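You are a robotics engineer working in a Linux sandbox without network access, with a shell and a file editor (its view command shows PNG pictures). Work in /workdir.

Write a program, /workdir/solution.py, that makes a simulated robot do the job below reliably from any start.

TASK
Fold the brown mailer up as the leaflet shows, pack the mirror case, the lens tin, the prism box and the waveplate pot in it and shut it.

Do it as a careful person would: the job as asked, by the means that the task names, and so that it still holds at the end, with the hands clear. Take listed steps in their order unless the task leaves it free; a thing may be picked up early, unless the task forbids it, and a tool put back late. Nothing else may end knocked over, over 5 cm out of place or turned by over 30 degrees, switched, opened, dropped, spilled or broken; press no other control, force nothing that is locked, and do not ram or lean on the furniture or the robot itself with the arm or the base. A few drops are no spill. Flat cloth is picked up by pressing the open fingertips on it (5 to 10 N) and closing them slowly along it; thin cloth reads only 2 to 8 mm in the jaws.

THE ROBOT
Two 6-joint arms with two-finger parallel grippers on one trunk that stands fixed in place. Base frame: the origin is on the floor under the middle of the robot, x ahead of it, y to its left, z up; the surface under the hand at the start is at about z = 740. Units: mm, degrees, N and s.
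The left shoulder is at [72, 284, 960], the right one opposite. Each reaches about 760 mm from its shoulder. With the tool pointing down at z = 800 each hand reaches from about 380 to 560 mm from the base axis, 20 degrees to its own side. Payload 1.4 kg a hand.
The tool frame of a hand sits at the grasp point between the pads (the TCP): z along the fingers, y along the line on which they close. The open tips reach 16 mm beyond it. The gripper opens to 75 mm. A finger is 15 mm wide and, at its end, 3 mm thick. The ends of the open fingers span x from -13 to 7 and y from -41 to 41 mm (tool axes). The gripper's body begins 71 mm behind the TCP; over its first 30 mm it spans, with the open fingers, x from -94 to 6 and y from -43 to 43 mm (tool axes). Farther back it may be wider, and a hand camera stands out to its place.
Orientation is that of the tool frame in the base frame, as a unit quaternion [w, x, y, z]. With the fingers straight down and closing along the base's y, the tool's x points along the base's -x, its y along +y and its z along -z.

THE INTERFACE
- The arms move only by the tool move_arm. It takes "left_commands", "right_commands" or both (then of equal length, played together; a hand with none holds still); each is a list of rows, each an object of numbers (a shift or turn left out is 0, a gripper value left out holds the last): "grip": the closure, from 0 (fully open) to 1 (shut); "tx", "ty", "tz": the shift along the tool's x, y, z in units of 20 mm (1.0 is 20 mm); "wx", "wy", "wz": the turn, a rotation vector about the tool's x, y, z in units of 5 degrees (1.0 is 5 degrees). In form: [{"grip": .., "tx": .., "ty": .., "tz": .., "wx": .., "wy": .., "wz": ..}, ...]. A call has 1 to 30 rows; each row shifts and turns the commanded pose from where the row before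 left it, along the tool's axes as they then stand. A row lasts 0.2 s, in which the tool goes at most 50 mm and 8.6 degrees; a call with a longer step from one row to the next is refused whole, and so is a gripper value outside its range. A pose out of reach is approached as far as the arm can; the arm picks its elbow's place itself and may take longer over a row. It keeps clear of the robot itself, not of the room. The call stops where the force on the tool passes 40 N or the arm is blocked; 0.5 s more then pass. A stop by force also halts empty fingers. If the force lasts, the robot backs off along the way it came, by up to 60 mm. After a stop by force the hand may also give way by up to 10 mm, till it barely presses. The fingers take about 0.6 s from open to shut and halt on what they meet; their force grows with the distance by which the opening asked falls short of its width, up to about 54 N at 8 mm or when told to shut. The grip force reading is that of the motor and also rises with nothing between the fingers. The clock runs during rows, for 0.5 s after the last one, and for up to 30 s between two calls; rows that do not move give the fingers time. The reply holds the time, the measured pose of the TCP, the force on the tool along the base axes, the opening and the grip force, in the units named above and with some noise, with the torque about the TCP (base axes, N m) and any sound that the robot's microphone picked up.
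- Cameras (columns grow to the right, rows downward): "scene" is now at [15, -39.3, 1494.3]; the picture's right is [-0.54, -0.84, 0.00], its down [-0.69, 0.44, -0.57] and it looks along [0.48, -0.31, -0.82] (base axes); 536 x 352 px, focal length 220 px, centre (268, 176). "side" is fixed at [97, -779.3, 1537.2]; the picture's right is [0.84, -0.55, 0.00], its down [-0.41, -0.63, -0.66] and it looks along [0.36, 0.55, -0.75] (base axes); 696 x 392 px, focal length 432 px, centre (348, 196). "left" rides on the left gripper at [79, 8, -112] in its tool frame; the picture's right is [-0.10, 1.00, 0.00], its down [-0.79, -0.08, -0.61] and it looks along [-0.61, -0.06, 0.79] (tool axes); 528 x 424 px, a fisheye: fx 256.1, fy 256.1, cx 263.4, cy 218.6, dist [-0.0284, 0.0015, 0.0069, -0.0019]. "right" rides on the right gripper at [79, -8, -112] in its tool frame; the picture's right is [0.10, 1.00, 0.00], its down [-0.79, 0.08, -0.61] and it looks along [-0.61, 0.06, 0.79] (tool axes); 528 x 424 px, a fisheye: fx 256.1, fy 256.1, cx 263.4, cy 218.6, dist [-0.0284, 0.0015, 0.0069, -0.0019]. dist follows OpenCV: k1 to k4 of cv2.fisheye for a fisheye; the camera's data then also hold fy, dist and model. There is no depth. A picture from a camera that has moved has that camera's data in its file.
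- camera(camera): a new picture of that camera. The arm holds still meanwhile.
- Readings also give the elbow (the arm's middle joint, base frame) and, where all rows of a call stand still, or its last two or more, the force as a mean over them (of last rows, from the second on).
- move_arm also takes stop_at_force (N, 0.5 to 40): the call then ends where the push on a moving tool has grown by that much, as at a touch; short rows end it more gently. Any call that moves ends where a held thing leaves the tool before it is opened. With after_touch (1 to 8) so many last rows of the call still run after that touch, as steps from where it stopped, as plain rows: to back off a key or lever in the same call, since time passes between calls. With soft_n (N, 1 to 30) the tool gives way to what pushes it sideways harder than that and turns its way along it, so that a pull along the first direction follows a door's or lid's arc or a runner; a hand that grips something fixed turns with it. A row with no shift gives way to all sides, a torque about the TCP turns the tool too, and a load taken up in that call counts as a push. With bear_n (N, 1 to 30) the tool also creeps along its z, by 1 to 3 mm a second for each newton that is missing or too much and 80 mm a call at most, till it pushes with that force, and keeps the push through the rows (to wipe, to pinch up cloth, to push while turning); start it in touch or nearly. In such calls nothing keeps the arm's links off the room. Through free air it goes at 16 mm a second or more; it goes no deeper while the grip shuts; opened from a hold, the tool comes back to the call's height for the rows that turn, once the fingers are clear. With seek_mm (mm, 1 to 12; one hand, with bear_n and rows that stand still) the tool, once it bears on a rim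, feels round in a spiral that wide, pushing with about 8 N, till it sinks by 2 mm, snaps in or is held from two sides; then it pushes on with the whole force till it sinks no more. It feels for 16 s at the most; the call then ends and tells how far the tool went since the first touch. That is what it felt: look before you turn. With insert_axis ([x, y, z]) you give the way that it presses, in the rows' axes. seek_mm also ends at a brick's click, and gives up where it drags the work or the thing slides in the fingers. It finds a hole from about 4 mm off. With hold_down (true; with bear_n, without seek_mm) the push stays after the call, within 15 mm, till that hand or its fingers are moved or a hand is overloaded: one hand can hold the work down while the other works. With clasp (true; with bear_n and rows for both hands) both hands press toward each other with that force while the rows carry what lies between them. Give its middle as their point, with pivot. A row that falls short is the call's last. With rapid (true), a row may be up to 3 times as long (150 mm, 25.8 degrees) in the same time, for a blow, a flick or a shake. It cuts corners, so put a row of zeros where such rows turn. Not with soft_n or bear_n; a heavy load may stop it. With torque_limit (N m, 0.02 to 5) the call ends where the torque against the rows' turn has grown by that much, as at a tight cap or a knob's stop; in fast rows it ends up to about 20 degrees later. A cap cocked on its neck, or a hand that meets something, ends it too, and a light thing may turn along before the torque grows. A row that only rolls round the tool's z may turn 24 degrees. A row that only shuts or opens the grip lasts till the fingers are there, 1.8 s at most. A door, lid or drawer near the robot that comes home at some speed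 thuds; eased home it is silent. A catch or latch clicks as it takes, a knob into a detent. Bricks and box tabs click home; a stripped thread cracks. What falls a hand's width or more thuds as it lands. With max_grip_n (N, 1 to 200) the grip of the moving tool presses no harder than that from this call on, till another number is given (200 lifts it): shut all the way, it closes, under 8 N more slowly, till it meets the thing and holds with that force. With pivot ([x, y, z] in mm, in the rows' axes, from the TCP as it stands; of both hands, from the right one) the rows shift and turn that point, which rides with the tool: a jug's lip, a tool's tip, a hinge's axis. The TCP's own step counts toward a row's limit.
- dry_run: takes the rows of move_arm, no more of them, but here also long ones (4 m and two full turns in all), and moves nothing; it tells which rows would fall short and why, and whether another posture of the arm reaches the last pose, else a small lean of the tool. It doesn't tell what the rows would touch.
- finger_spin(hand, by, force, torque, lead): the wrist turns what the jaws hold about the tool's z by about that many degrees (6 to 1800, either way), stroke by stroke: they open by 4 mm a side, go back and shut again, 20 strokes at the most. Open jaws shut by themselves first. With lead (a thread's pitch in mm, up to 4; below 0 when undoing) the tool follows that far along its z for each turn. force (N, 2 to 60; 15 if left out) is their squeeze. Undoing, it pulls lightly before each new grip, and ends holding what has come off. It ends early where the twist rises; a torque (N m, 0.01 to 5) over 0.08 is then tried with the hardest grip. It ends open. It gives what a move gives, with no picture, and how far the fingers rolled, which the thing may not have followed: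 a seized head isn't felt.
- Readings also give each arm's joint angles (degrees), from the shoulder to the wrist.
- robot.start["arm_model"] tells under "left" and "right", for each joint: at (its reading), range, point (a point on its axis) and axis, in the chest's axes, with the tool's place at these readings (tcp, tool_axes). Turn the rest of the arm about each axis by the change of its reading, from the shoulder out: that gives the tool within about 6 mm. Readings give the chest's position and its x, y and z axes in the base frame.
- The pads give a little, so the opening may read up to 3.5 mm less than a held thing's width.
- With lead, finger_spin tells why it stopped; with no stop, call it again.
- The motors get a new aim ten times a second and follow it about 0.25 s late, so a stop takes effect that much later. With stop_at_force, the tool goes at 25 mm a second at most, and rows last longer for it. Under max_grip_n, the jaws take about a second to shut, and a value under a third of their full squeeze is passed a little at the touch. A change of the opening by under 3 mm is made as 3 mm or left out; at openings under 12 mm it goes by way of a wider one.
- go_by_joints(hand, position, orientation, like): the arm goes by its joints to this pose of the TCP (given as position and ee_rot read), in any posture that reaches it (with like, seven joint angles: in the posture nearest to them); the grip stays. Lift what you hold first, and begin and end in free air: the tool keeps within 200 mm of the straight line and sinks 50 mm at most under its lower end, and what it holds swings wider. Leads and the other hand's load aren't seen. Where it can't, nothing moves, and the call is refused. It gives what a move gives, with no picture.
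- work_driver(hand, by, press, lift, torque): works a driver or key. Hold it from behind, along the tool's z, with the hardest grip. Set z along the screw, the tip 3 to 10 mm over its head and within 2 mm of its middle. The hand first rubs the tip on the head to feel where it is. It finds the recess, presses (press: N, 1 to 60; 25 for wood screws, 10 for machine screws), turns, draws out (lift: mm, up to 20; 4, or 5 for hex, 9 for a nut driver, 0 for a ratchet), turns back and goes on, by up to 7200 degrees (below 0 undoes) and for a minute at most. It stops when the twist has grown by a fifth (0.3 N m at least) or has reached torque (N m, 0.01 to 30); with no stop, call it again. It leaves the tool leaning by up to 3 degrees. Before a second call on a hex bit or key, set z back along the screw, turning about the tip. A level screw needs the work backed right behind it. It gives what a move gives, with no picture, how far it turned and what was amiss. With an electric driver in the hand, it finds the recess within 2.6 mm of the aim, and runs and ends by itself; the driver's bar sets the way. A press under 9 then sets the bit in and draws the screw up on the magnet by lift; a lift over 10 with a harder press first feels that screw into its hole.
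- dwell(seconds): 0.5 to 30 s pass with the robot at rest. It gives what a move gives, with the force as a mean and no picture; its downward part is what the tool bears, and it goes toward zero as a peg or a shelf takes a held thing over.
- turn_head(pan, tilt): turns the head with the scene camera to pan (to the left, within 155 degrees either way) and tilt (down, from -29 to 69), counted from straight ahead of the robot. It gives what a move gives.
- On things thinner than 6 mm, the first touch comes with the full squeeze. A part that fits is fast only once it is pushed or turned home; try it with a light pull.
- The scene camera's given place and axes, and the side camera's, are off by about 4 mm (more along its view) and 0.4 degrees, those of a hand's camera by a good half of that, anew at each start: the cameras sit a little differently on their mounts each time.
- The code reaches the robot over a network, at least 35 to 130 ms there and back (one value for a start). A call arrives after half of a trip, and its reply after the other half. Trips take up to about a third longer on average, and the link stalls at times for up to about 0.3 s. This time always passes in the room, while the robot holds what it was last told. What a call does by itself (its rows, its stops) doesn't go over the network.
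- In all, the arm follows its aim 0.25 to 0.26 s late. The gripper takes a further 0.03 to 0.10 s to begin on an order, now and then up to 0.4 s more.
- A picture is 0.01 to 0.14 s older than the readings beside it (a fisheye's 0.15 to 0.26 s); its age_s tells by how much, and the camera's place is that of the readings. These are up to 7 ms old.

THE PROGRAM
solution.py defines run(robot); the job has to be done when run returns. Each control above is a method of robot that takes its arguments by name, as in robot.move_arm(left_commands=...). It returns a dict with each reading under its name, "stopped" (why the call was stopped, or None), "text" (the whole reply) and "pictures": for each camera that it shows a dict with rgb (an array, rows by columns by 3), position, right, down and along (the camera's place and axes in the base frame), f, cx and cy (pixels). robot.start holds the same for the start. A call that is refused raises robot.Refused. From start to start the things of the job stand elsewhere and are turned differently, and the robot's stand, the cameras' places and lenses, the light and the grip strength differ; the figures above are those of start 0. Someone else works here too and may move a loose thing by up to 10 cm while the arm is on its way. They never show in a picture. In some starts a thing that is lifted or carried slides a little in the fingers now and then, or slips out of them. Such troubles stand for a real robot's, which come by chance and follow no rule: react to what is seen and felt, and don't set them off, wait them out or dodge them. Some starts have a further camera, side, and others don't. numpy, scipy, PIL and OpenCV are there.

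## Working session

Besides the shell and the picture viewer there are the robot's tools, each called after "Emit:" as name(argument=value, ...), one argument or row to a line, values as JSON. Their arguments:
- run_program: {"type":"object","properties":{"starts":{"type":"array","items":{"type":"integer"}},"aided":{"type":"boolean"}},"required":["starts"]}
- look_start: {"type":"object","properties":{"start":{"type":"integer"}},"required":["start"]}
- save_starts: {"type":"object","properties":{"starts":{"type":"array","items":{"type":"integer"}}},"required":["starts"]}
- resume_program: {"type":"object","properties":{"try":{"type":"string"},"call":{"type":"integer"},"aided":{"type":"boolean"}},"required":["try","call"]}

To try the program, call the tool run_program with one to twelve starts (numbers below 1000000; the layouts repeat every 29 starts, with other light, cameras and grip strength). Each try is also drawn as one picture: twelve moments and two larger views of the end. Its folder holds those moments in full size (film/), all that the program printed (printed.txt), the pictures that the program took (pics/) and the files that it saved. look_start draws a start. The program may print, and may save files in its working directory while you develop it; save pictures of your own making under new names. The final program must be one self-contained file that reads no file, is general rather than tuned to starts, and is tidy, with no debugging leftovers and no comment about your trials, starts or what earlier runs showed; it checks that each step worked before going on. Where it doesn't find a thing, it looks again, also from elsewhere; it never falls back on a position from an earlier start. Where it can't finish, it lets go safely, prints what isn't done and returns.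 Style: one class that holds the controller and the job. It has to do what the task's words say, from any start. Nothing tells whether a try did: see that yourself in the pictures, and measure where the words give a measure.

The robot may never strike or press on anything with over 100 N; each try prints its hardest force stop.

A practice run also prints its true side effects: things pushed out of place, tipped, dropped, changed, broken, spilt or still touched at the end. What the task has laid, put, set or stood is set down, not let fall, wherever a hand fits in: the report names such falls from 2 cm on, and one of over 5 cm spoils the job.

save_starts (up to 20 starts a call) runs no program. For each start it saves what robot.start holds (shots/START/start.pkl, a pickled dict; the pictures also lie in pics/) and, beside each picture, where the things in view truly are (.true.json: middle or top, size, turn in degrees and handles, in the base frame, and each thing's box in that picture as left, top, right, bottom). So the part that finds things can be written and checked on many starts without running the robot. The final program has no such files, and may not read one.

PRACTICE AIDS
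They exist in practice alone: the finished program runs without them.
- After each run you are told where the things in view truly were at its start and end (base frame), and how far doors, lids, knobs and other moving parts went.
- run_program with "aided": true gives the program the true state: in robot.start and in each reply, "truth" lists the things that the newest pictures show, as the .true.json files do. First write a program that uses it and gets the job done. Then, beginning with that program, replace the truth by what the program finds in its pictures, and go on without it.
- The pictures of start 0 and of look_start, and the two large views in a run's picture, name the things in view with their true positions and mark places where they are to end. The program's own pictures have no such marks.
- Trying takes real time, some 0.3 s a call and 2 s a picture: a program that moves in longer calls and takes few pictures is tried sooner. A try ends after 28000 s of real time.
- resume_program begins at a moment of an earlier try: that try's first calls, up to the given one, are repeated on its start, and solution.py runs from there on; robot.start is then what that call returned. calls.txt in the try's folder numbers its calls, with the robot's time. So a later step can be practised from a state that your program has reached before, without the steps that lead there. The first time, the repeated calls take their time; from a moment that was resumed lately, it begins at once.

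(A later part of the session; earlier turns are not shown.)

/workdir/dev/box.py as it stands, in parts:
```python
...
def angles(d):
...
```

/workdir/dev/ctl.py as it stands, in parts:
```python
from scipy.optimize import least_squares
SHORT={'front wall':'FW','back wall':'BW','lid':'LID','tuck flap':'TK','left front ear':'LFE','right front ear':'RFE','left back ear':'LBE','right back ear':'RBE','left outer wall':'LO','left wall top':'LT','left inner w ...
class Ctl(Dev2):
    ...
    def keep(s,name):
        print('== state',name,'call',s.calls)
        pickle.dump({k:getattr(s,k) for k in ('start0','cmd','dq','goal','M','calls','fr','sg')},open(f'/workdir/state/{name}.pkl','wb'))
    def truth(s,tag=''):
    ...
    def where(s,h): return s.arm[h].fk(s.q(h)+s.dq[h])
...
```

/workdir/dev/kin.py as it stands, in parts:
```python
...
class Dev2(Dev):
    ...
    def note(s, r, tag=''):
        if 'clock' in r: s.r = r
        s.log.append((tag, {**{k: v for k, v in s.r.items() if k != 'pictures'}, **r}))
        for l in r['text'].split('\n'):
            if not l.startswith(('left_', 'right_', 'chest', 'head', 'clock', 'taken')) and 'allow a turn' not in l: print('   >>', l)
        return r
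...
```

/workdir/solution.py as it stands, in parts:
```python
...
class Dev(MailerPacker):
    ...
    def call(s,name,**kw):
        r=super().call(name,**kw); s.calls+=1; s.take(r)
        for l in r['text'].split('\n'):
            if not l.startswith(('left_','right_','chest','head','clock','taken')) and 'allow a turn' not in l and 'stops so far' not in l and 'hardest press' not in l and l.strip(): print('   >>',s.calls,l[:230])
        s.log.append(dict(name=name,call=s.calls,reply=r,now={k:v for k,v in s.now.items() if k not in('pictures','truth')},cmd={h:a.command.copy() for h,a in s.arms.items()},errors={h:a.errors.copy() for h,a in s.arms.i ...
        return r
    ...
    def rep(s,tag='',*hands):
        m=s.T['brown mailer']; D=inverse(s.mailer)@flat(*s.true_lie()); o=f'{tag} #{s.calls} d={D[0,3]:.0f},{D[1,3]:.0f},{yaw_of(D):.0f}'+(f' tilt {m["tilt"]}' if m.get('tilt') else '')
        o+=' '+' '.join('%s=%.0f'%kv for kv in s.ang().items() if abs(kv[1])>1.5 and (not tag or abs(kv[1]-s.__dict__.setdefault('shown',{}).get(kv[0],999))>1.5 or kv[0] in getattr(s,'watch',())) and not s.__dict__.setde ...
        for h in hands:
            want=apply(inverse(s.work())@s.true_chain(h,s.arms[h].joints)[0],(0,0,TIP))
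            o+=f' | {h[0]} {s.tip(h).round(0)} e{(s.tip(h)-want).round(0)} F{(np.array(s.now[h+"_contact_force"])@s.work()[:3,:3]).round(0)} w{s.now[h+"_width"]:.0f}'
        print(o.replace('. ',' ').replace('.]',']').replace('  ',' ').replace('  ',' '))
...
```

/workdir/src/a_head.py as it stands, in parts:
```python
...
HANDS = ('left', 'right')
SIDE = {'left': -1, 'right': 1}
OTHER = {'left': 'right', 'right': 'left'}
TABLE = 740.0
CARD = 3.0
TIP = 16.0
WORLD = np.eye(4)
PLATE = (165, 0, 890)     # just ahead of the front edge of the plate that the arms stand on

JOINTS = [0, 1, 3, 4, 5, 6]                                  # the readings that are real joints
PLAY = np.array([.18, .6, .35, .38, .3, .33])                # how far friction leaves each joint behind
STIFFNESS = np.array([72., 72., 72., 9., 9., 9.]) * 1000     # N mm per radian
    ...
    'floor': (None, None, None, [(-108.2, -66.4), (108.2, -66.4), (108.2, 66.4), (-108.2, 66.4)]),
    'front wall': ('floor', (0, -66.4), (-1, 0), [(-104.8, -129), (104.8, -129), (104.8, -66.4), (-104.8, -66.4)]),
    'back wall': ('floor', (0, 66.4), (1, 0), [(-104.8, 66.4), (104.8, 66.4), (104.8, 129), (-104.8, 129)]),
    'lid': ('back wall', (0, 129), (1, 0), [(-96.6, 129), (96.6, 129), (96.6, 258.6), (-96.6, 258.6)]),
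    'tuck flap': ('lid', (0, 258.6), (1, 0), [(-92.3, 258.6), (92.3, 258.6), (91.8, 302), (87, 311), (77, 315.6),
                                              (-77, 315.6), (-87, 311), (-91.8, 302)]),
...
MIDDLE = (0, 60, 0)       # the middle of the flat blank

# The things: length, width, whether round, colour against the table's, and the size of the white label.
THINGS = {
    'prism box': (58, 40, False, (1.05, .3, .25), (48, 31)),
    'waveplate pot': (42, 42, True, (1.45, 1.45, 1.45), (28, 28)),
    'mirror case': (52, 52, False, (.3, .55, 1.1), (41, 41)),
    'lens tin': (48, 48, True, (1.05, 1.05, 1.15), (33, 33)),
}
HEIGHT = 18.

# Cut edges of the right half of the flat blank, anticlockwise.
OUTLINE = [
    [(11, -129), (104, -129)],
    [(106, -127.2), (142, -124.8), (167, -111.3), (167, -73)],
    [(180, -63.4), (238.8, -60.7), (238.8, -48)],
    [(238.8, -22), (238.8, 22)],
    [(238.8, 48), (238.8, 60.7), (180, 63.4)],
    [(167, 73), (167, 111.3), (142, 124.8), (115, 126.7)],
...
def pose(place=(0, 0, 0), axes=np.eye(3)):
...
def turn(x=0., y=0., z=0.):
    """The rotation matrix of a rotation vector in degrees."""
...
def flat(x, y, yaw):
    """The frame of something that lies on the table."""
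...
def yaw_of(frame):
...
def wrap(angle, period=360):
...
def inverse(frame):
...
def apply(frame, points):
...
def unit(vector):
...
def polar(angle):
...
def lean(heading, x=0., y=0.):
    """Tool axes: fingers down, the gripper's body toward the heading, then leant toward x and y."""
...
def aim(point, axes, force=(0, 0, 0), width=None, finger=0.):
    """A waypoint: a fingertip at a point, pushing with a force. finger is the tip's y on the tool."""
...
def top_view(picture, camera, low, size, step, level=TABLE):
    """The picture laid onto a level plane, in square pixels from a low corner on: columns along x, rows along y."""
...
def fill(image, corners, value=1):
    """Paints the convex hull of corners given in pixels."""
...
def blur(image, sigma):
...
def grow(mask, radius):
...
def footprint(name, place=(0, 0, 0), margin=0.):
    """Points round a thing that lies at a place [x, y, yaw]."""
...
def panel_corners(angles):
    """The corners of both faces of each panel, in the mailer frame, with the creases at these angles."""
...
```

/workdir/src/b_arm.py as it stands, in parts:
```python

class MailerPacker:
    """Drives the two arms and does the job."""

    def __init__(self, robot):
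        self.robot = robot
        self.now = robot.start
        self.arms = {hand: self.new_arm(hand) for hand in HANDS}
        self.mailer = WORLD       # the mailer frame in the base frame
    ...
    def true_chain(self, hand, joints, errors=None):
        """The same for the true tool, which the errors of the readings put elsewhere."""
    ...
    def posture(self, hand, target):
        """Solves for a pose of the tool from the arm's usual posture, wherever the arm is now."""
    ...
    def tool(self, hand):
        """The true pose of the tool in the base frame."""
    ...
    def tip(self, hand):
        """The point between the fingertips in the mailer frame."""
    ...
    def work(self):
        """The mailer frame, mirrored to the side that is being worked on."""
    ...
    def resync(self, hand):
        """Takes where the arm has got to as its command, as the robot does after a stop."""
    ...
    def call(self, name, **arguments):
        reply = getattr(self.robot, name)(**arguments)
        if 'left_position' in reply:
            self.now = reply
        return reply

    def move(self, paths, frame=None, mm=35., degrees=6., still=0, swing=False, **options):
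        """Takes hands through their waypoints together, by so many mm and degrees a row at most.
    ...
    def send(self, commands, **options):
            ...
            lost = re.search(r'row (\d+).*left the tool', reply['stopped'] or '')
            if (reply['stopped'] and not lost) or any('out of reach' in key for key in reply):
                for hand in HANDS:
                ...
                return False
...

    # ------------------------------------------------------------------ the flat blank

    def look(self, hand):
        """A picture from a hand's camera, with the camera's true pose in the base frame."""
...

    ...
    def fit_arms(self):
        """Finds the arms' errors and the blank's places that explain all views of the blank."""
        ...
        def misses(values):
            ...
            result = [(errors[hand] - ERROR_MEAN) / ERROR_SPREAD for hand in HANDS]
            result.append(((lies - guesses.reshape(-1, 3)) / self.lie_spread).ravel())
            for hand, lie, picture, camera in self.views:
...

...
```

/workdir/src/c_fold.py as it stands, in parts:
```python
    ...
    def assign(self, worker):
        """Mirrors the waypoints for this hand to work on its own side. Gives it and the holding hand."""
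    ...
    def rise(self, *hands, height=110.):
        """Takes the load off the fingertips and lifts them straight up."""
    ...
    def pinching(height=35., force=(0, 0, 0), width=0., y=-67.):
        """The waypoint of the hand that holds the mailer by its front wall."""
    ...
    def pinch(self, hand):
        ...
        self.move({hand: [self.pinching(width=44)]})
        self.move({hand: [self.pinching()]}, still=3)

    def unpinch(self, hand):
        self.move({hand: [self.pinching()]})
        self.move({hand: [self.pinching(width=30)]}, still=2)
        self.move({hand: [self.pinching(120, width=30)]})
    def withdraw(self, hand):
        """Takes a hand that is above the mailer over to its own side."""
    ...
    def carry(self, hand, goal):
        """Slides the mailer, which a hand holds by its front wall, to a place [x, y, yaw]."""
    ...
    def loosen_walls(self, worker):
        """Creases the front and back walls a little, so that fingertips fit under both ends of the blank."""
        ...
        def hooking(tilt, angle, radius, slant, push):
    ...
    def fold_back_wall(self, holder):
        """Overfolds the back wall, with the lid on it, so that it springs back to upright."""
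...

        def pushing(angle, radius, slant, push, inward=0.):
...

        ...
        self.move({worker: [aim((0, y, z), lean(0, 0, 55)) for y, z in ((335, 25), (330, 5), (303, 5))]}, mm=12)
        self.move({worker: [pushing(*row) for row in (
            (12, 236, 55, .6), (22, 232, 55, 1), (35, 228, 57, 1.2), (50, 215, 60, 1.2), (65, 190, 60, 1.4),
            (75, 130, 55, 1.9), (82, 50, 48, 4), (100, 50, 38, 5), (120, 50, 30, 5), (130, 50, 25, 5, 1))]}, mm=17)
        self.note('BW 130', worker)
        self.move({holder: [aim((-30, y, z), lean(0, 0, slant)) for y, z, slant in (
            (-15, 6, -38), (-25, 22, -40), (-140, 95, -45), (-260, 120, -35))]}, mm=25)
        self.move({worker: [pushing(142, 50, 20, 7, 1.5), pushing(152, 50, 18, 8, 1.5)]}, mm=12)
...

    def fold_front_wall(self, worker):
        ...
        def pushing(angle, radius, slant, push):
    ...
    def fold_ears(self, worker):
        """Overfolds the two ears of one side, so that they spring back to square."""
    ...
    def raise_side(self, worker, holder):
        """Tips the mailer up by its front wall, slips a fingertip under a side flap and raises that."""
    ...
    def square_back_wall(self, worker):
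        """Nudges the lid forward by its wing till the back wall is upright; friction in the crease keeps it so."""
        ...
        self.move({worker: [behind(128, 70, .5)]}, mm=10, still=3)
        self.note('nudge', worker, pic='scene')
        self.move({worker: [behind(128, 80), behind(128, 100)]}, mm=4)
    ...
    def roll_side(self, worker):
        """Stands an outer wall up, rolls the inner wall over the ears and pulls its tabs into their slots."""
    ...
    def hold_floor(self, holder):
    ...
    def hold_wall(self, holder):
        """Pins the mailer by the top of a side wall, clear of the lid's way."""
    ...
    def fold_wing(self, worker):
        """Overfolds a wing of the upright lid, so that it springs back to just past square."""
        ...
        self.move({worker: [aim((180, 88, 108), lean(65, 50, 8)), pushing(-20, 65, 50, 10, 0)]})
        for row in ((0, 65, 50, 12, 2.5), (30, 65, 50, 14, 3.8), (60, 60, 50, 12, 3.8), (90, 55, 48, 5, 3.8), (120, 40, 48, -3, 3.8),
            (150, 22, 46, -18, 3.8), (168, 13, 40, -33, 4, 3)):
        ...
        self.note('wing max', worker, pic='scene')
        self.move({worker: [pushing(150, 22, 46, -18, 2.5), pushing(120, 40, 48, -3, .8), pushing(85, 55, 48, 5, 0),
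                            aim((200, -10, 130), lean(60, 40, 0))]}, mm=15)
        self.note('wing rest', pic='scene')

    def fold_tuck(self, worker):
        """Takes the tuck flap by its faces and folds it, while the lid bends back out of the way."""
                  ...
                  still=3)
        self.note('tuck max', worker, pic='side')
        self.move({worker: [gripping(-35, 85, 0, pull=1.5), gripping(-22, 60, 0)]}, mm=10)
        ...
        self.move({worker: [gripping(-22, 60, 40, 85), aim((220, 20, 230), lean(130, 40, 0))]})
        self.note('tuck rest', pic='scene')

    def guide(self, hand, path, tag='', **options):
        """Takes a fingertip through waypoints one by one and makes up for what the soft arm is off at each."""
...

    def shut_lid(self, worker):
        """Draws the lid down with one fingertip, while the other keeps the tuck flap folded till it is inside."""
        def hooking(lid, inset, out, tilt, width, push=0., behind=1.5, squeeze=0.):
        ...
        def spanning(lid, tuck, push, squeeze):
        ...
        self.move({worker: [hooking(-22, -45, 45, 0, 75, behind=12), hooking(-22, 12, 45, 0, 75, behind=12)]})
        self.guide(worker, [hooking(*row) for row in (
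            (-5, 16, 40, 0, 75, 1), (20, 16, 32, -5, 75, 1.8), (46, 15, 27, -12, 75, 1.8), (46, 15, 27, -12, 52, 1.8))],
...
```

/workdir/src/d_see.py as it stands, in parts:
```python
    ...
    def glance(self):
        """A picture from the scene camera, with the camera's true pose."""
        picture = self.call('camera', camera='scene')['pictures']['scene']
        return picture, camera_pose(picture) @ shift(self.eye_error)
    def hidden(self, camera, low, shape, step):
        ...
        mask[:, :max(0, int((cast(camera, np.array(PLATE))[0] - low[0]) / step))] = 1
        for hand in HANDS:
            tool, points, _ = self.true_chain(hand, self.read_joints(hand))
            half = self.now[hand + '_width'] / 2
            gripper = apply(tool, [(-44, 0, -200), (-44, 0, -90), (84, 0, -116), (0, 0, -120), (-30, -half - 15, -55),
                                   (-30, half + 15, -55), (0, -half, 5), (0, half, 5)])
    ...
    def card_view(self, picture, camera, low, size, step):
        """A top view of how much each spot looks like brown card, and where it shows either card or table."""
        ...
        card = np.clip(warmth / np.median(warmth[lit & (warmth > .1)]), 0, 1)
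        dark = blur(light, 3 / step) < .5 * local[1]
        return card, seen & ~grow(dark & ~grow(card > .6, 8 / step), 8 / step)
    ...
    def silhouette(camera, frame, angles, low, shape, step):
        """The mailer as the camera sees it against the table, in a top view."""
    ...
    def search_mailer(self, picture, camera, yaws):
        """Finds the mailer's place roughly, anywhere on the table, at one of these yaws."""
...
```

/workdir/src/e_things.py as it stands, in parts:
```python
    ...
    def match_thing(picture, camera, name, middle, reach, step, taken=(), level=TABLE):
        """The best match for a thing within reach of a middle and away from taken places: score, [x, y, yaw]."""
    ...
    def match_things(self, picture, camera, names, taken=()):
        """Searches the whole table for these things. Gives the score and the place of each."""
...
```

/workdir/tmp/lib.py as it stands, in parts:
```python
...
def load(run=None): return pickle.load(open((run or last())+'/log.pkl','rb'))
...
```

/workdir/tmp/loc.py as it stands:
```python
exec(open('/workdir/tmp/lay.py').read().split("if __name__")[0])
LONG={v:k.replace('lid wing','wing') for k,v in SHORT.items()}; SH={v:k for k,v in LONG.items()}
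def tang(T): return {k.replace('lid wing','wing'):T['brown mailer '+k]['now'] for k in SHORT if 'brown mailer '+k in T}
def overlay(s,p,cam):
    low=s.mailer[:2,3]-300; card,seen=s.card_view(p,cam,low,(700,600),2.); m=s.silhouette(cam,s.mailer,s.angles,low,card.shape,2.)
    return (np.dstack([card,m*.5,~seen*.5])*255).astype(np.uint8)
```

```bash
cd /workdir
python3 - <<'EOF'
p='src/b_arm.py'; s=open(p).read()
s=s.replace('''class MailerPacker:
    """Drives the two arms and does the job."""
''','''class MailerPacker:
    """Drives the two arms and does the job. A step that cannot be done raises a RuntimeError."""
''')
s=s.replace('''        for hand in HANDS:
            self.resync(hand)

    # ---''','''        self.things = {}          # the places [x, y, yaw] of the things that are not packed yet
        self.packed = {}          # those of the packed things, in the mailer frame
        self.clutter = []         # spots that look like card but are not the mailer
        self.carrying = False
        self.heard = ''
        for hand in HANDS:
            self.resync(hand)

    # ---''',1)
s=s.replace('''            self.now = reply
        return reply
''','''            self.now = reply
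        self.heard += ' '.join(re.findall(r'heard: (.*)', reply['text']))
        return reply
''')
s=s.replace("if (reply['stopped'] and not lost) or any(","if (reply['stopped'] and (self.carrying or not lost)) or any(")
s=s.replace('''    # ------------------------------------------------------------------ the flat blank
''','''    def guide(self, paths, axes, frame=None, **pace):
        """Goes through waypoints one by one, and makes up along these axes for what the soft arms are off at each."""
        frame = self.work() if frame is None else frame
        offsets = {hand: np.zeros(3) for hand in paths}
        for points in zip(*paths.values()):
            for _ in range(2):
                self.move({hand: [SimpleNamespace(pose=pose(offsets[hand]) @ point.pose, force=point.force, width=point.width)]
                           for hand, point in zip(paths, points)}, frame, **pace)
                misses = [(apply(point.pose, (0, 0, TIP)) - apply(inverse(frame) @ self.tool(hand), (0, 0, TIP))) * axes
                          for hand, point in zip(paths, points)]
                for hand, miss in zip(paths, misses):
                    offsets[hand] = np.clip(offsets[hand] + .7 * miss, -12, 12)
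                if np.abs(misses).max() < 4:
                    break
            self.note('guide %s' % offsets[hand].round(), *paths)

    def reaches(self, hand, waypoint, frame=WORLD):
        """Whether a hand gets to a waypoint with ease, and keeps clear of the robot there."""
        target = frame @ waypoint.pose
        joints, miss = self.posture(hand, target)
        low, high = self.arms[hand].limits.T
        wrist, camera = apply(target, [(-44, 0, -250), (98, 0, -116)])
        return (miss < .5 and (joints > low + 5).all() and (joints < high - 5).all() and joints[2] > 33
                and np.hypot(*(wrist - self.arms[hand].points[0])[:2]) > 190 and camera[0] > PLATE[0])

    def facing(self, hand, point):
        """The direction and the distance of a point from an arm's foot."""
        away = (np.asarray(point)[..., :2] - self.arms[hand].points[0][:2]).T
        return np.degrees(np.arctan2(away[1], away[0])).T, np.hypot(*away).T

    def home(self, *hands):
        """Takes hands that are in free air out to their sides, clear of the scene camera's view."""
        self.move({hand: [aim((240, -SIDE[hand] * 470, 970), lean(-SIDE[hand] * 30), width=75)]
                   for hand in hands or HANDS}, WORLD, swing=True)

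    # ------------------------------------------------------------------ the flat blank
''')
s=s.replace("/ self.lie_spread)","/ (8, 8, .7))")
open(p,'w').write(s)

p='src/c_fold.py'; s=open(p).read()
i=s.index('    def guide('); j=s.index('    def shut_lid'); s=s[:i]+s[j:]
i=s.index("        self.guide(worker, [hooking")
s=s[:i]+'''        self.guide({worker: [hooking(*row) for row in (
            (-5, 16, 40, 0, 75, 1), (20, 16, 32, -5, 75, 1.8), (46, 15, 27, -12, 75, 1.8), (46, 15, 27, -12, 52, 1.8))]
            + [spanning(*row) for row in (
                (47, 75, 1.5, 2.5), (49, 95, 1.2, 4), (52, 110, 1.2, 5), (62, 112, 1.2, 5), (71, 108, 1.2, 5))]},
            (0, 1, 1), mm=8, degrees=4)
        self.move({worker: [spanning(71, 100, 0, 0), aim((0, -45, 150), lean(180, 25, -15), width=60)]}, mm=10)

    def press_lid(self, worker):
        def pressing(y, height, force=0.):
            return aim((0, y, height), lean(150, 15, -5), (0, 0, -force), 0)

        self.move({worker: [pressing(-40, 160)]}, swing=True)
        self.move({worker: [pressing(-45, 100, 3), pressing(-50, 68, 5), pressing(-50, 68, 8)]}, mm=8, still=2)
        self.note('pressed', worker)
        self.rise(worker, height=140)
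'''
i=s.index("        for row in ((0, 65, 50, 12, 2.5)"); j=s.index("        self.move({worker: [pushing(150, 22, 46, -18, 2.5)")
s=s[:i]+'''        self.move({worker: [pushing(*row) for row in (
            (0, 65, 50, 12, 2.5), (30, 65, 50, 14, 3.8), (60, 60, 50, 12, 3.8), (90, 55, 48, 5, 3.8),
            (120, 40, 48, -3, 3.8), (150, 22, 46, -18, 3.8), (168, 13, 40, -33, 4, 3))]}, mm=8)
        self.call('dwell', seconds=8)
        self.note('wing max', worker)
'''+s[j:]
s=s.replace("        self.note('wing rest', pic='scene')\n","").replace("        self.note('tuck rest', pic='scene')\n","").replace(", pic='scene')",")").replace(", pic='side')",")")
s=s.replace('''        self.move({hand: [self.pinching()]}, still=3)

    def unpinch''','''        self.move({hand: [self.pinching()]}, still=3)
        self.note('pinch', hand)
        return self.now[hand + '_width'] > .8

    def unpinch''')
open(p,'w').write(s)

p='src/d_see.py'; s=open(p).read()
s=s.replace('''        dark = blur(light''','''        for x, y, radius in self.clutter + [(*place[:2], 45) for place in self.things.values()]:
            rows, columns = np.ogrid[:len(seen), :len(seen[0])]
            seen &= np.hypot(low[0] + step * columns - x, low[1] + step * rows - y) > radius
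        dark = blur(light''')
s+='''
    def locate(self, **spreads):
        """Finds the mailer again. Names the creases that may have changed, with how many degrees they may be off."""
        spreads = {'place': 10, **{name.replace('_', ' '): spread for name, spread in spreads.items()}}
        picture, camera = self.glance()
        if not self.fit_mailer(picture, camera, spreads):
            self.search_mailer(picture, camera, yaw_of(self.mailer) + np.arange(-40, 41, 4))
            if not self.fit_mailer(picture, camera, spreads):
                raise RuntimeError('the mailer is not to be seen as it should be')

    def survey(self):
        """Finds the flat blank, the things and the bare part of the table."""
        self.call('turn_head', pan=0, tilt=60)
        self.home()
        picture, camera = self.glance()
        self.mailer = flat(420, 0, 0)
        self.search_mailer(picture, camera, range(0, 360, 4))
        if not self.fit_mailer(picture, camera, {'place': 20}):
            raise RuntimeError('the flat mailer is not to be seen')
        self.lies.append([*self.mailer[:2, 3], yaw_of(self.mailer)])

        card, seen = self.card_view(picture, camera, MAP_LOW, MAP_SIZE, MAP_STEP)
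        blank = grow(self.silhouette(camera, self.mailer, {}, MAP_LOW, card.shape, MAP_STEP) > 0, 12 / MAP_STEP)
        count, patches = cv2.connectedComponents(((card > .5) & seen & ~blank).astype(np.uint8))
        for patch in range(1, count):
            (x, y), radius = cv2.minEnclosingCircle(np.argwhere(patches == patch)[:, ::-1].astype(np.float32))
            x, y = MAP_LOW + MAP_STEP * np.array([x, y])
            if x > 600 and abs(y) < 450 and radius > 3:
                self.clutter.append((x, y, MAP_STEP * radius + 8))
        light = np.log(blur(top_view(picture, camera, MAP_LOW, MAP_SIZE, MAP_STEP).mean(-1), 1.2))
        self.smooth = (np.hypot(*np.gradient(light, MAP_STEP)) < .006) & seen | blank
        self.blank = blank
'''
open(p,'w').write(s)
p='src/a_head.py'; s=open(p).read()
s=s.replace("\nJOINTS =","MAP_LOW, MAP_SIZE, MAP_STEP = np.array([100., -800.]), (800, 1600), 4.     # the map of the table\n\nJOINTS =")
s=s.replace("HEIGHT = 18.\n",'''HEIGHT = 18.
# Where each thing is lowered into the mailer (X, Y), to which Y it is then eased, and the hand's pitch.
SLOTS = {
    'prism box': (-27, 24, 31, 30),
    'waveplate pot': (27, 28, 34, 30),
    'mirror case': (40, -28, -21, 15),
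    'lens tin': (-42, -32, -25, 15),
}
''')
open(p,'w').write(s)
EOF
cat >> src/e_things.py <<'EOF'

    def find_things(self):
        """Looks over the table for the things that are not packed; one that the arms may hide is sought again."""
        names = [name for name in THINGS if name not in self.packed]
        taken = [apply(self.mailer, (*place[:2], 0)) for place in self.packed.values()]
        self.home()
        found = self.match_things(*self.glance(), names, taken)
        if min(score for score, _ in found.values()) < .72:
            self.move({hand: [aim((330, -SIDE[hand] * 130, 1050), lean(0))] for hand in HANDS}, WORLD, swing=True)
            again = self.match_things(*self.glance(), names, taken)
            found = {name: max(found[name], again[name], key=lambda match: match[0]) for name in names}
            self.home()
        self.things = {name: place for name, (score, place) in found.items() if score > .6}
        self.note('things %s' % {name: round(float(score), 2) for name, (score, place) in found.items()})

    @staticmethod
    def holding(place, heading, pitch, height, width=None):
        """The waypoint of a hand round a thing, leant back by a pitch, with its fingertips at a height."""
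        return aim((*place[:2], TABLE + height), turn(z=heading) @ lean(0, -pitch), width=width)

    def grasp(self, hand, name, place, pitches):
        """The best heading and pitch at which a hand takes a thing at a place, or None."""
        length, width, is_round = THINGS[name][:3]
        bearing = self.facing(hand, place)[0]
        turns = np.arange(0, 360, 15 if is_round else 90 if length == width else 180)
        headings = sorted(wrap(turns + (0 if is_round else place[2] - bearing)), key=abs) + bearing
        others = [footprint(other, lie).astype(np.float32) for other, lie in self.things.items() if other != name]
        for pitch in pitches:
            for heading in headings:
                fingers = [place[:2] + along * polar(heading) + across * (width / 2 + 14) * polar(heading + 90)
                           for along in (-10, 0, 10) for across in (-1, 1)]
                if (all(cv2.pointPolygonTest(other, finger.tolist(), True) < -7 for other in others for finger in fingers)
                        and all(self.reaches(hand, self.holding(place, heading, pitch, height)) for height in (7, 90))):
                    return heading, pitch
        return None

    def pick(self, hand, name, pitches):
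        """Looks at a thing from close by and lifts it a little. Gives the heading and the pitch, or None."""
        width, place, moved = THINGS[name][1], self.things[name], np.inf
        for _ in range(4):
            grasp = self.grasp(hand, name, place, pitches)
            if grasp is None:
                return None
            if moved < 25:
                break
            self.move({hand: [self.holding(place, *grasp, 90, 75)]}, WORLD, swing=moved == np.inf, still=1)
            others = [lie for other, lie in self.things.items() if other != name]
            score, seen = self.match_thing(*self.look(hand), name, place[:2], 30, 1., others)
            self.note(f'see {name} {score:.2f} {seen - place}', thing=(name, seen))
            if score < .6:
                return None
            moved, place = np.hypot(*(seen - place)[:2]), seen
        self.things[name] = place
        self.move({hand: [self.holding(place, *grasp, 40, min(75, width + 24))]}, WORLD)
        self.guide({hand: [self.holding(place, *grasp, 28)]}, (1, 1, 1), WORLD)
        self.move({hand: [self.holding(place, *grasp, 8)]}, WORLD, mm=10, still=1)
        self.note('down', hand, frame=WORLD)
        if self.tool(hand)[2] @ (0, 0, TIP, 1) < TABLE + 15:
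            self.move({hand: [self.holding(place, *grasp, 8, 0)]}, WORLD, still=3)
            self.carrying = True
            if self.holds(hand, name) and self.move({hand: [self.holding(place, *grasp, 36)]}, WORLD, mm=15):
                return grasp
        self.let_go(hand, width)
        return None

    def holds(self, hand, name):
        return abs(self.now[hand + '_width'] - THINGS[name][1] + 1.5) < 5

    def let_go(self, hand, width):
        """Opens a hand a little wider than a thing and lifts it straight up."""
        self.carrying = False
        here = self.true_chain(hand, self.arms[hand].joints)[0]
        self.move({hand: [aim(apply(here, (0, 0, TIP)), here[:3, :3], width=width + 7)]}, WORLD, still=3)
        self.rise(hand, height=40)

    def crowded(self, goal):
        """The part of the table's map that the mailer and the low hands sweep, on the way to this lie and after."""
        start = np.r_[apply(self.mailer, MIDDLE)[:2], yaw_of(self.mailer)]
        end = np.r_[apply(flat(*goal), MIDDLE)[:2], start[2] + wrap(goal[2] - start[2])]
        blank = np.concatenate(list(panel_corners({}).values()))
        shapes = [apply(flat(*lie) @ pose(np.negative(MIDDLE)), blank) for lie in np.linspace(start, end, 12)]
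        shapes.append(apply(flat(*goal), [(x, y, 0) for x in (-110, 110) for y in (-230, 410)]))
        shapes.append(apply(flat(*UPRIGHT), [(x, y, 0) for x in (-350, 350) for y in (-30, 100)]))
        shapes.append(apply(flat(*UPRIGHT), np.c_[260 * polar(np.arange(0, 360, 15)).T, np.zeros(24)]))
        mask = np.zeros(self.smooth.shape, np.uint8)
        for shape in shapes:
            fill(mask, (shape[:, :2] - MAP_LOW) / MAP_STEP)
        return mask > 0

    def bare_table(self):
        """The part of the table's map where a thing can be set down."""
        smooth = self.smooth.astype(np.uint8)
        for place in self.things.values():
            cv2.circle(smooth, ((place[:2] - MAP_LOW) / MAP_STEP).astype(int).tolist(), int(52 / MAP_STEP), 1, -1)
        patches = cv2.connectedComponents((~grow(smooth == 0, 40 / MAP_STEP)).astype(np.uint8))[1]
        return patches == np.bincount(patches[self.blank])[1:].argmax() + 1

    def nearer_hand(self, name):
        return min(HANDS, key=lambda hand: self.facing(hand, self.things[name])[1])

    def is_ready(self, name, crowded):
        """Whether a thing lies out of the way, where a hand can take it as it is to be packed."""
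        place = self.things[name]
        column, row = ((place[:2] - MAP_LOW) / MAP_STEP).astype(int)
        return (not grow(crowded, 36 / MAP_STEP)[row, column]
                and self.grasp(self.nearer_hand(name), name, place, [SLOTS[name][3]]) is not None)

    def set_aside(self, name, crowded):
        """Moves a thing to the nearest bare spot that is out of the way and in easy reach."""
        hand = self.nearer_hand(name)
        spots = MAP_LOW + MAP_STEP * np.argwhere(self.table & ~grow(crowded, 50 / MAP_STEP))[::7, ::-1]
        for other, place in self.things.items():
            spots = spots[(other == name) | (np.hypot(*(spots - place[:2]).T) > 90)]
        distances = self.facing(hand, spots)[1]
        costs = np.hypot(*(spots - self.things[name][:2]).T) + 3 * np.maximum(np.abs(distances - 390) - 60, 0)
        for spot in spots[np.argsort(costs)[:300:3]]:
            place = np.r_[spot, self.facing(hand, spot)[0]]
            final = self.grasp(hand, name, place, [SLOTS[name][3]])
            if final is not None:
                break
        else:
            raise RuntimeError(f'there is no room for the {name}')
        grasp = self.pick(hand, name, [15, 25, 35, 45])
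        if grasp is None:
            return
        path = [self.holding(place, final[0], grasp[1], height) for height in (36, 12)]
        if self.move({hand: path}, WORLD, mm=25):
            self.move({hand: [self.holding(place, final[0], grasp[1], 6)]}, WORLD, mm=4, still=1)
        self.let_go(hand, THINGS[name][1])
        self.rise(hand, height=90)

    def make_room(self, goal):
        """Sets aside the things that are in the way of the folding or hard to reach."""
        self.find_things()
        self.table = self.bare_table()
        for _ in range(10):
            crowded = self.crowded(goal)
            waiting = [name for name in self.things if not self.is_ready(name, crowded)]
            if not waiting:
                return
            self.set_aside(waiting[0], crowded)
            self.rise(*HANDS, height=120)
            self.find_things()

    def put_in(self, name):
        """Takes a thing from the table and sets it down in its place in the mailer."""
        hand, (x, entry, y, pitch) = self.nearer_hand(name), SLOTS[name]
        self.side = 1

        def placing(x, y, height):
            return aim((x, y, height), lean(90, 0, -pitch))

        if self.pick(hand, name, [pitch]) is None:
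            return
        beside = SIDE[hand] * 190
        if (self.move({hand: [placing(beside, -25, 36), placing(beside, -25, 92), placing(x, -25, 92)]}, mm=30)
                and self.move({hand: [placing(x, entry, 45)]}, mm=20)):
            self.guide({hand: [placing(x, entry, 38)]}, (1, 1, 0))
            self.move({hand: [placing(x, entry, 16), placing(x, y, 16), placing(x, y, 9)]}, mm=6, still=1)
            self.note('placed', hand)
        self.let_go(hand, THINGS[name][1])
        self.move({hand: [placing(x, -25, 100), placing(beside, -25, 110)]})
EOF
cat > src/f_job.py <<'EOF'

    # ------------------------------------------------------------------ laying the blank out

    def calibrate(self, views):
        """Learns the errors of the arms and of the scene camera from views of the flat blank."""
        middle = apply(self.mailer, MIDDLE)
        for hand in HANDS:
            out = -SIDE[hand]
            for x, y, z, heading, ahead, outward in views:
                point = (x, out * y + .5 * middle[1], z)
                heading = out * heading + .5 * np.degrees(np.arctan2(middle[1], 400))
                self.move({hand: [aim(point, lean(heading, ahead, out * outward), width=75)]}, WORLD, swing=True, still=2)
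                self.view_blank(hand)
            self.home(hand)
        if {view[0] for view in self.views} != set(HANDS):
            raise RuntimeError('the hand cameras do not see the mailer')
        self.fit_mailer(*self.glance(), {'camera': 1})

    def stroke(self, goal):
        """Plans as much of the way to a lie as two fingertips can slide the blank: their tracks on the table."""
        start = np.r_[apply(self.mailer, MIDDLE)[:2], yaw_of(self.mailer)]
        end = np.r_[apply(flat(*goal), MIDDLE)[:2], start[2] + wrap(goal[2] - start[2])]
        spots = np.array([(x, y, CARD + 1) for x in range(-220, 221, 20) for y in range(-110, 301, 20)
                          if abs(x) < (85 if y > 115 else 230 if abs(y) < 50 else 145)]) - MIDDLE
        apart = np.linalg.norm(spots[:, None] - spots, axis=-1)
        for share in (1, .7, .5, .35, .2):
            lies = np.linspace(start, start + share * (end - start), 6)
            tracks = np.array([apply(flat(*lie), spots) for lie in lies])
            strain = {}
            for hand in HANDS:
                distances = self.facing(hand, tracks)[1]
                fits = ((tracks[..., 0] > 305) & (distances > 245) & (distances < 535)).all(0)
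                strain[hand] = np.where(fits, np.maximum(distances.max(0) - 430, 0), np.inf)
            clear = (tracks[:, :, None, 1] - tracks[:, None, :, 1]).min(0) > 180
            merit = np.where(clear & (apart > 250), np.minimum(apart, 330) - .5 * (strain['left'][:, None] + strain['right']), -np.inf)
            if merit.max() > -np.inf:
                pair = np.unravel_index(merit.argmax(), merit.shape)
                return {hand: tracks[:, spot] for hand, spot in zip(HANDS, pair)}, flat(*lies[-1]) @ pose(np.negative(MIDDLE))
        raise RuntimeError('the mailer is out of reach')

    def slide(self, goal, press=6.):
        """Presses two fingertips on the flat blank and slides it toward a lie."""
        def touching(hand, point, height=0., force=(0, 0, 0)):
            bearing, distance = self.facing(hand, point)
            return aim(point + (0, 0, height), turn(z=bearing) @ lean(0, -np.clip((distance - 380) / 5, 0, 30)), force, 0)

        tracks, frame = self.stroke(goal)
        paths = {hand: [touching(hand, point, 0, (.5 * press + .4) * along - (0, 0, press))
                        for point, along in zip(track, unit(np.gradient(track, axis=0)))] for hand, track in tracks.items()}
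        self.move({hand: [touching(hand, track[0], 90)] for hand, track in tracks.items()}, WORLD, swing=True)
        self.move({hand: [touching(hand, track[0], 12)] for hand, track in tracks.items()}, WORLD)
        self.move({hand: [touching(hand, track[0]), touching(hand, track[0], 0, (0, 0, -press)), paths[hand][0]]
                   for hand, track in tracks.items()}, WORLD, mm=5)
        self.move({hand: path[1:-1] for hand, path in paths.items()}, WORLD, mm=12)
        self.guide({hand: path[-1:] for hand, path in paths.items()}, (1, 1, 0), WORLD, mm=12)
        self.move({hand: [touching(hand, track[-1], 0, (0, 0, -press))] for hand, track in tracks.items()}, WORLD)
        self.rise(*HANDS, height=90)
        self.mailer = frame
        self.home()
        self.locate(place=25)

    def lay_out(self):
        """Clears the table's middle and slides the blank there, with its lid to one side. Gives the hand at its front."""
        self.survey()
        self.calibrate(FIRST_VIEWS)
        front = min(HANDS, key=lambda hand: abs(wrap(SIDEWAYS[hand][2] - yaw_of(self.mailer))))
        goal = SIDEWAYS[front]
        self.make_room(goal)
        self.locate(place=25)
        self.keep('room')
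        for _ in range(7):
            if np.hypot(*self.mailer[:2, 3] - goal[:2]) < 14 and abs(wrap(goal[2] - yaw_of(self.mailer))) < 4.5:
                break
            self.slide(goal)
        self.lies.append([*self.mailer[:2, 3], yaw_of(self.mailer)])
        self.calibrate(SECOND_VIEWS)
        return front

    # ------------------------------------------------------------------ the job

    def expect(self, **angles):
        """Notes the angles that creases should have now."""
        self.angles.update({name.replace('_', ' '): angle for name, angle in angles.items()})

    def take_hold(self, worker):
        """Pins the mailer by its front wall with the other hand, for this hand to work on its side."""
        worker, holder = self.assign(worker)
        self.locate(back_wall=5, front_wall=3, lid=2)
        if not self.pinch(holder):
            raise RuntimeError('the front wall is not in the fingers')
        self.move({holder: [self.pinching(force=(0, 0, -15))]})
        self.locate(place=4, back_wall=3, front_wall=2)

    def release(self, holder):
        self.unpinch(holder)
        self.withdraw(holder)

    def fold_walls(self, front):
        self.loosen_walls(front)
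        self.expect(front_wall=17, back_wall=5)
        self.locate(front_wall=15, back_wall=5)
        self.fold_back_wall(front)
        self.expect(back_wall=86, left_back_ear=-9, right_back_ear=-9)
        self.locate(front_wall=5, back_wall=10, lid=3)
        self.keep('back')
        self.fold_front_wall(front)
        self.expect(front_wall=87, left_front_ear=-10, right_front_ear=-10)
        self.home()
        self.locate(front_wall=10, back_wall=5, lid=2)

    def fold_sides(self, first):
        first, second = self.assign(first)
        if not self.pinch(second):
            raise RuntimeError('the front wall is not in the fingers')
        self.carry(second, UPRIGHT + (10, 0, 0))
        self.move({second: [self.pinching(force=(0, 0, -15))]})
        self.expect(back_wall=80)
        self.locate(place=6, back_wall=8, front_wall=2)
        self.keep('turned')
        self.fold_ears(first)
        self.angles.update({f'{first} front ear': 90, f'{first} back ear': 90})
        self.release(second)
        self.take_hold(second)
        self.fold_ears(second)
        self.angles.update({f'{second} front ear': 90, f'{second} back ear': 90})
        self.keep('ears')
        self.raise_side(second, first)
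        self.angles[f'{second} outer wall'] = 42
        self.release(first)
        self.take_hold(first)
        self.raise_side(first, second)
        self.angles[f'{first} outer wall'] = 42
        self.square_back_wall(first)
        self.expect(back_wall=87)
        self.locate(place=6, back_wall=5, left_outer_wall=8, right_outer_wall=8)
        self.keep('raised')
        for worker in (first, second):
            if worker == second:
                self.release(second)
                self.take_hold(second)
            self.heard = ''
            self.roll_side(worker)
            self.withdraw(worker)
            if 'click' not in self.heard:
                raise RuntimeError(f'the {worker} wall has not clicked home')
            self.angles.update({f'{worker} outer wall': 90, f'{worker} wall top': 85, f'{worker} inner wall': 95})
            self.expect(back_wall=89, front_wall=90)
            self.keep('roll' + worker[0])
        self.move({first: [self.pinching()]})
        self.locate(place=6, lid=3)
        self.carry(first, UPRIGHT)
        self.release(first)

    def fold_flaps(self, first):
        for worker in (first, OTHER[first]):
            worker, holder = self.assign(worker)
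            self.locate(lid=4, left_wing=5, right_wing=5)
            self.hold_floor(holder)
            self.fold_wing(worker)
            self.angles[f'{worker} wing'] = 100
            self.rise(holder, height=130)
            self.withdraw(holder)
        self.keep('wings')
        self.locate(lid=4, left_wing=8, right_wing=8)
        self.hold_wall(holder)
        self.fold_tuck(worker)
        self.rise(holder, height=130)
        self.expect(lid=-15, tuck_flap=55)
        self.home()
        self.locate(lid=6, tuck_flap=10)

    def pack(self):
        for name in SLOTS:
            self.find_things()
            self.locate(lid=2)
            self.put_in(name)
            self.packed[name] = np.array([SLOTS[name][0], SLOTS[name][2], 90])
            self.things.pop(name)
            self.home()
            self.note('packed', thing=(name, apply(self.mailer, (*self.packed[name][:2], 0))))

    def shut(self):
        worker, holder = self.assign('left')
        self.locate(lid=3)
        self.hold_wall(holder)
        self.shut_lid(worker)
        self.press_lid(worker)
        self.rise(holder, height=130)
        self.home()
        self.expect(lid=90, tuck_flap=90)
        self.locate(lid=5, tuck_flap=5)

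    def do_job(self):
        front = self.lay_out()
        self.keep('laid')
        self.fold_walls(front)
        self.keep('walls')
        self.fold_sides(front)
        self.keep('sides')
        self.fold_flaps(front)
        self.keep('flaps')
        self.pack()
        self.keep('packed')
        self.shut()
EOF
python3 - <<'EOF'
p='/workdir/src/a_head.py'; s=open(p).read()
s=s.replace("\n# The things:",'''# The lies [x, y, yaw] at which the mailer is worked on: sideways, by the hand at its front, and with the lid at the back.
SIDEWAYS = {'right': np.array([395., -40., -12.]), 'left': np.array([395., 40., 192.])}
UPRIGHT = np.array([380., 0., -90.])
# Views of the flat blank for the left hand: x, y, z, heading, lean ahead and lean outward.
FIRST_VIEWS = [(310, 150, 884, 0, 10, 0), (330, 100, 834, -75, 0, 0), (310, 120, 810, -20, -15, 0), (400, 120, 840, -30, 0, 25)]
SECOND_VIEWS = [(330, 60, 830, -75, 0, 0), (370, 170, 820, -15, -5, 40), (400, 20, 860, -90, 0, 25), (300, 40, 830, 0, -15, 0)]

# The things:''')
open(p,'w').write(s)
EOF
cat > dev/devx.py <<'EOF'

import pickle, os
np.set_printoptions(precision=1, suppress=True, linewidth=200)
SHORT={'front wall':'FW','back wall':'BW','lid':'LID','tuck flap':'TK','left front ear':'LFE','right front ear':'RFE','left back ear':'LBE','right back ear':'RBE','left outer wall':'LO','left wall top':'LT','left inner wall':'LI','right outer wall':'RO','right wall top':'RT','right inner wall':'RI','left lid wing':'LW','right lid wing':'RW'}
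def tidy(o): return re.sub(r'\[ +','[',re.sub(r' +',' ',o.replace('. ',' ').replace('.]',']').replace('-0 ','0 ').replace('-0]','0]')))
class Dev(MailerPacker):
    side=1
    def __init__(s, robot, state=None):
        s.log=[]; s.calls=0; s.T={}; s.shown={}; s.lines=[]
        if state:
            s.__dict__.update(pickle.load(open(f'/workdir/{state}.pkl','rb'))); s.robot=robot; s.now=robot.start if 'left_position' in robot.start else s.now
        else: super().__init__(robot)
        s.lines=[]; s.take(robot.start)
    def say(s,o): s.lines.append(tidy(o))
    def take(s,r):
        s.T.update({t['name']:t for t in r.get('truth',[])})
    def call(s,name,**kw):
        r=super().call(name,**kw); s.calls+=1; s.take(r)
        for l in r['text'].split('\n'):
            if not l.startswith(('left_','right_','chest','head','clock','taken')) and 'allow a turn' not in l and 'stops so far' not in l and 'hardest press' not in l and l.strip(): s.say(f'   >> {s.calls} {l[:200]}')
        s.log.append(dict(name=name,call=s.calls,reply=r,now={k:v for k,v in s.now.items() if k not in('pictures','truth')},errors={h:a.errors.copy() for h,a in s.arms.items()},mailer=s.mailer.copy(),T=dict(s.T),angles=dict(s.angles),eye=s.eye_error.copy(),things=dict(s.things),clutter=s.clutter))
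        return r
    def keep(s,name):
        s.say(f'== state {name} call {s.calls}')
        pickle.dump({k:v for k,v in s.__dict__.items() if k not in ('robot','log')},open(f'{name}.pkl','wb'))
    def save(s): pickle.dump(s.log,open('log.pkl','wb')); open('notes.txt','w').write('\n'.join(s.lines)+'\n')
    def pic(s,c='scene'):
        try: return s.look(c) if c in HANDS else s.call('camera',camera=c)
        except s.robot.Refused: return None
    def true_lie(s):
        m=s.T['brown mailer']; return [m['centre'][0],m['centre'][1],m['yaw']]
    def sync(s): s.mailer=flat(*s.true_lie())
    def ang(s): return {v:s.T['brown mailer '+k]['now'] for k,v in SHORT.items() if 'brown mailer '+k in s.T}
    def note(s,tag,*hands,frame=None,thing=None):
        o=f'{tag} #{s.calls}'; frame=s.work() if frame is None else frame
        if 'brown mailer' in s.T:
            m=s.T['brown mailer']; D=inverse(s.mailer)@flat(*s.true_lie()); o+=f' d={D[0,3]:.0f},{D[1,3]:.0f},{yaw_of(D):.0f}'+(f' tilt {m["tilt"]}' if m.get('tilt') else '')
            for k,v in s.ang().items():
                if abs(v-s.shown.get(k,0))>1.5: o+=f' {k}={v:.0f}'; s.shown[k]=v
        if thing and thing[0] in s.T: t=s.T[thing[0]]; o+=f' true-est {np.array(t["centre"][:2])-thing[1][:2]} z{t["centre"][2]:.0f} yaw {t["yaw"]:.0f} tilt {t["tilt"]}'
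        for h in hands:
            want=apply(inverse(frame)@s.true_chain(h,s.arms[h].joints)[0],(0,0,TIP)); tip=apply(inverse(frame)@s.tool(h),(0,0,TIP))
            o+=f' | {h[0]} {tip.round(0)} e{(tip-want).round(0)} F{(np.array(s.now[h+"_contact_force"])@frame[:3,:3]).round(0)} w{s.now[h+"_width"]:.1f}'
        s.say(o)
    def fit_mailer(s,picture,camera,spreads):
        s.log and s.log[-1].setdefault('fits',[]).append((s.mailer.copy(),dict(s.angles),s.eye_error.copy(),spreads))
        ok=super().fit_mailer(picture,camera,spreads); A=s.ang()
        s.note(f'  fit{"" if ok else " FAILED"} {s.fitness[0]:.2f} b{s.bias:.1f} '+' '.join(f"{v}~{s.angles.get(k,0):.0f}"+(f"({A[v]:.0f})" if v in A else '') for k,v in ((k.replace('lid wing','wing'),v) for k,v in SHORT.items()) if k in spreads)+(f' eye{s.eye_error}' if 'camera' in spreads else ''))
        return ok
    def view_blank(s,hand):
        n=len(s.views); before=s.arms[hand].errors.copy(); ok=super().view_blank(hand)
        if not ok: s.say(f'  no view {hand}')
        return ok
    def calibrate(s,views):
        super().calibrate(views); f=s.fit_arms(); r=f.fun[32+3*len(s.lies):].reshape(-1,6)
        s.say(f'cal {[a.errors.round(1) for a in s.arms.values()]} res mm {(np.linalg.norm(r[:,:3],axis=1)*.6).round(1)} deg {(np.linalg.norm(r[:,3:],axis=1)*.12).round(1)}')
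def run(robot):
    global D
    D=None
    try: job(robot); print('DONE',D.calls)
    except Exception as e:
        import traceback; o=f'ABORT #{D.calls} {e!r} '+' '.join(f'{f.name}:{f.lineno}' for f in traceback.extract_tb(e.__traceback__)[2:]); print(o); D.say(o); D.pic('scene'); D.pic('side'); D.note('end')
    finally:
        if D is not None: D.save()
def dev(robot,state=None):
    global D
    D=Dev(robot,state); return D
EOF
cat > dev/full.py <<'EOF'
def job(robot):
    dev(robot).do_job()
EOF
./mk.sh dev/full.py
```

```text
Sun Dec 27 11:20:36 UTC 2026
```

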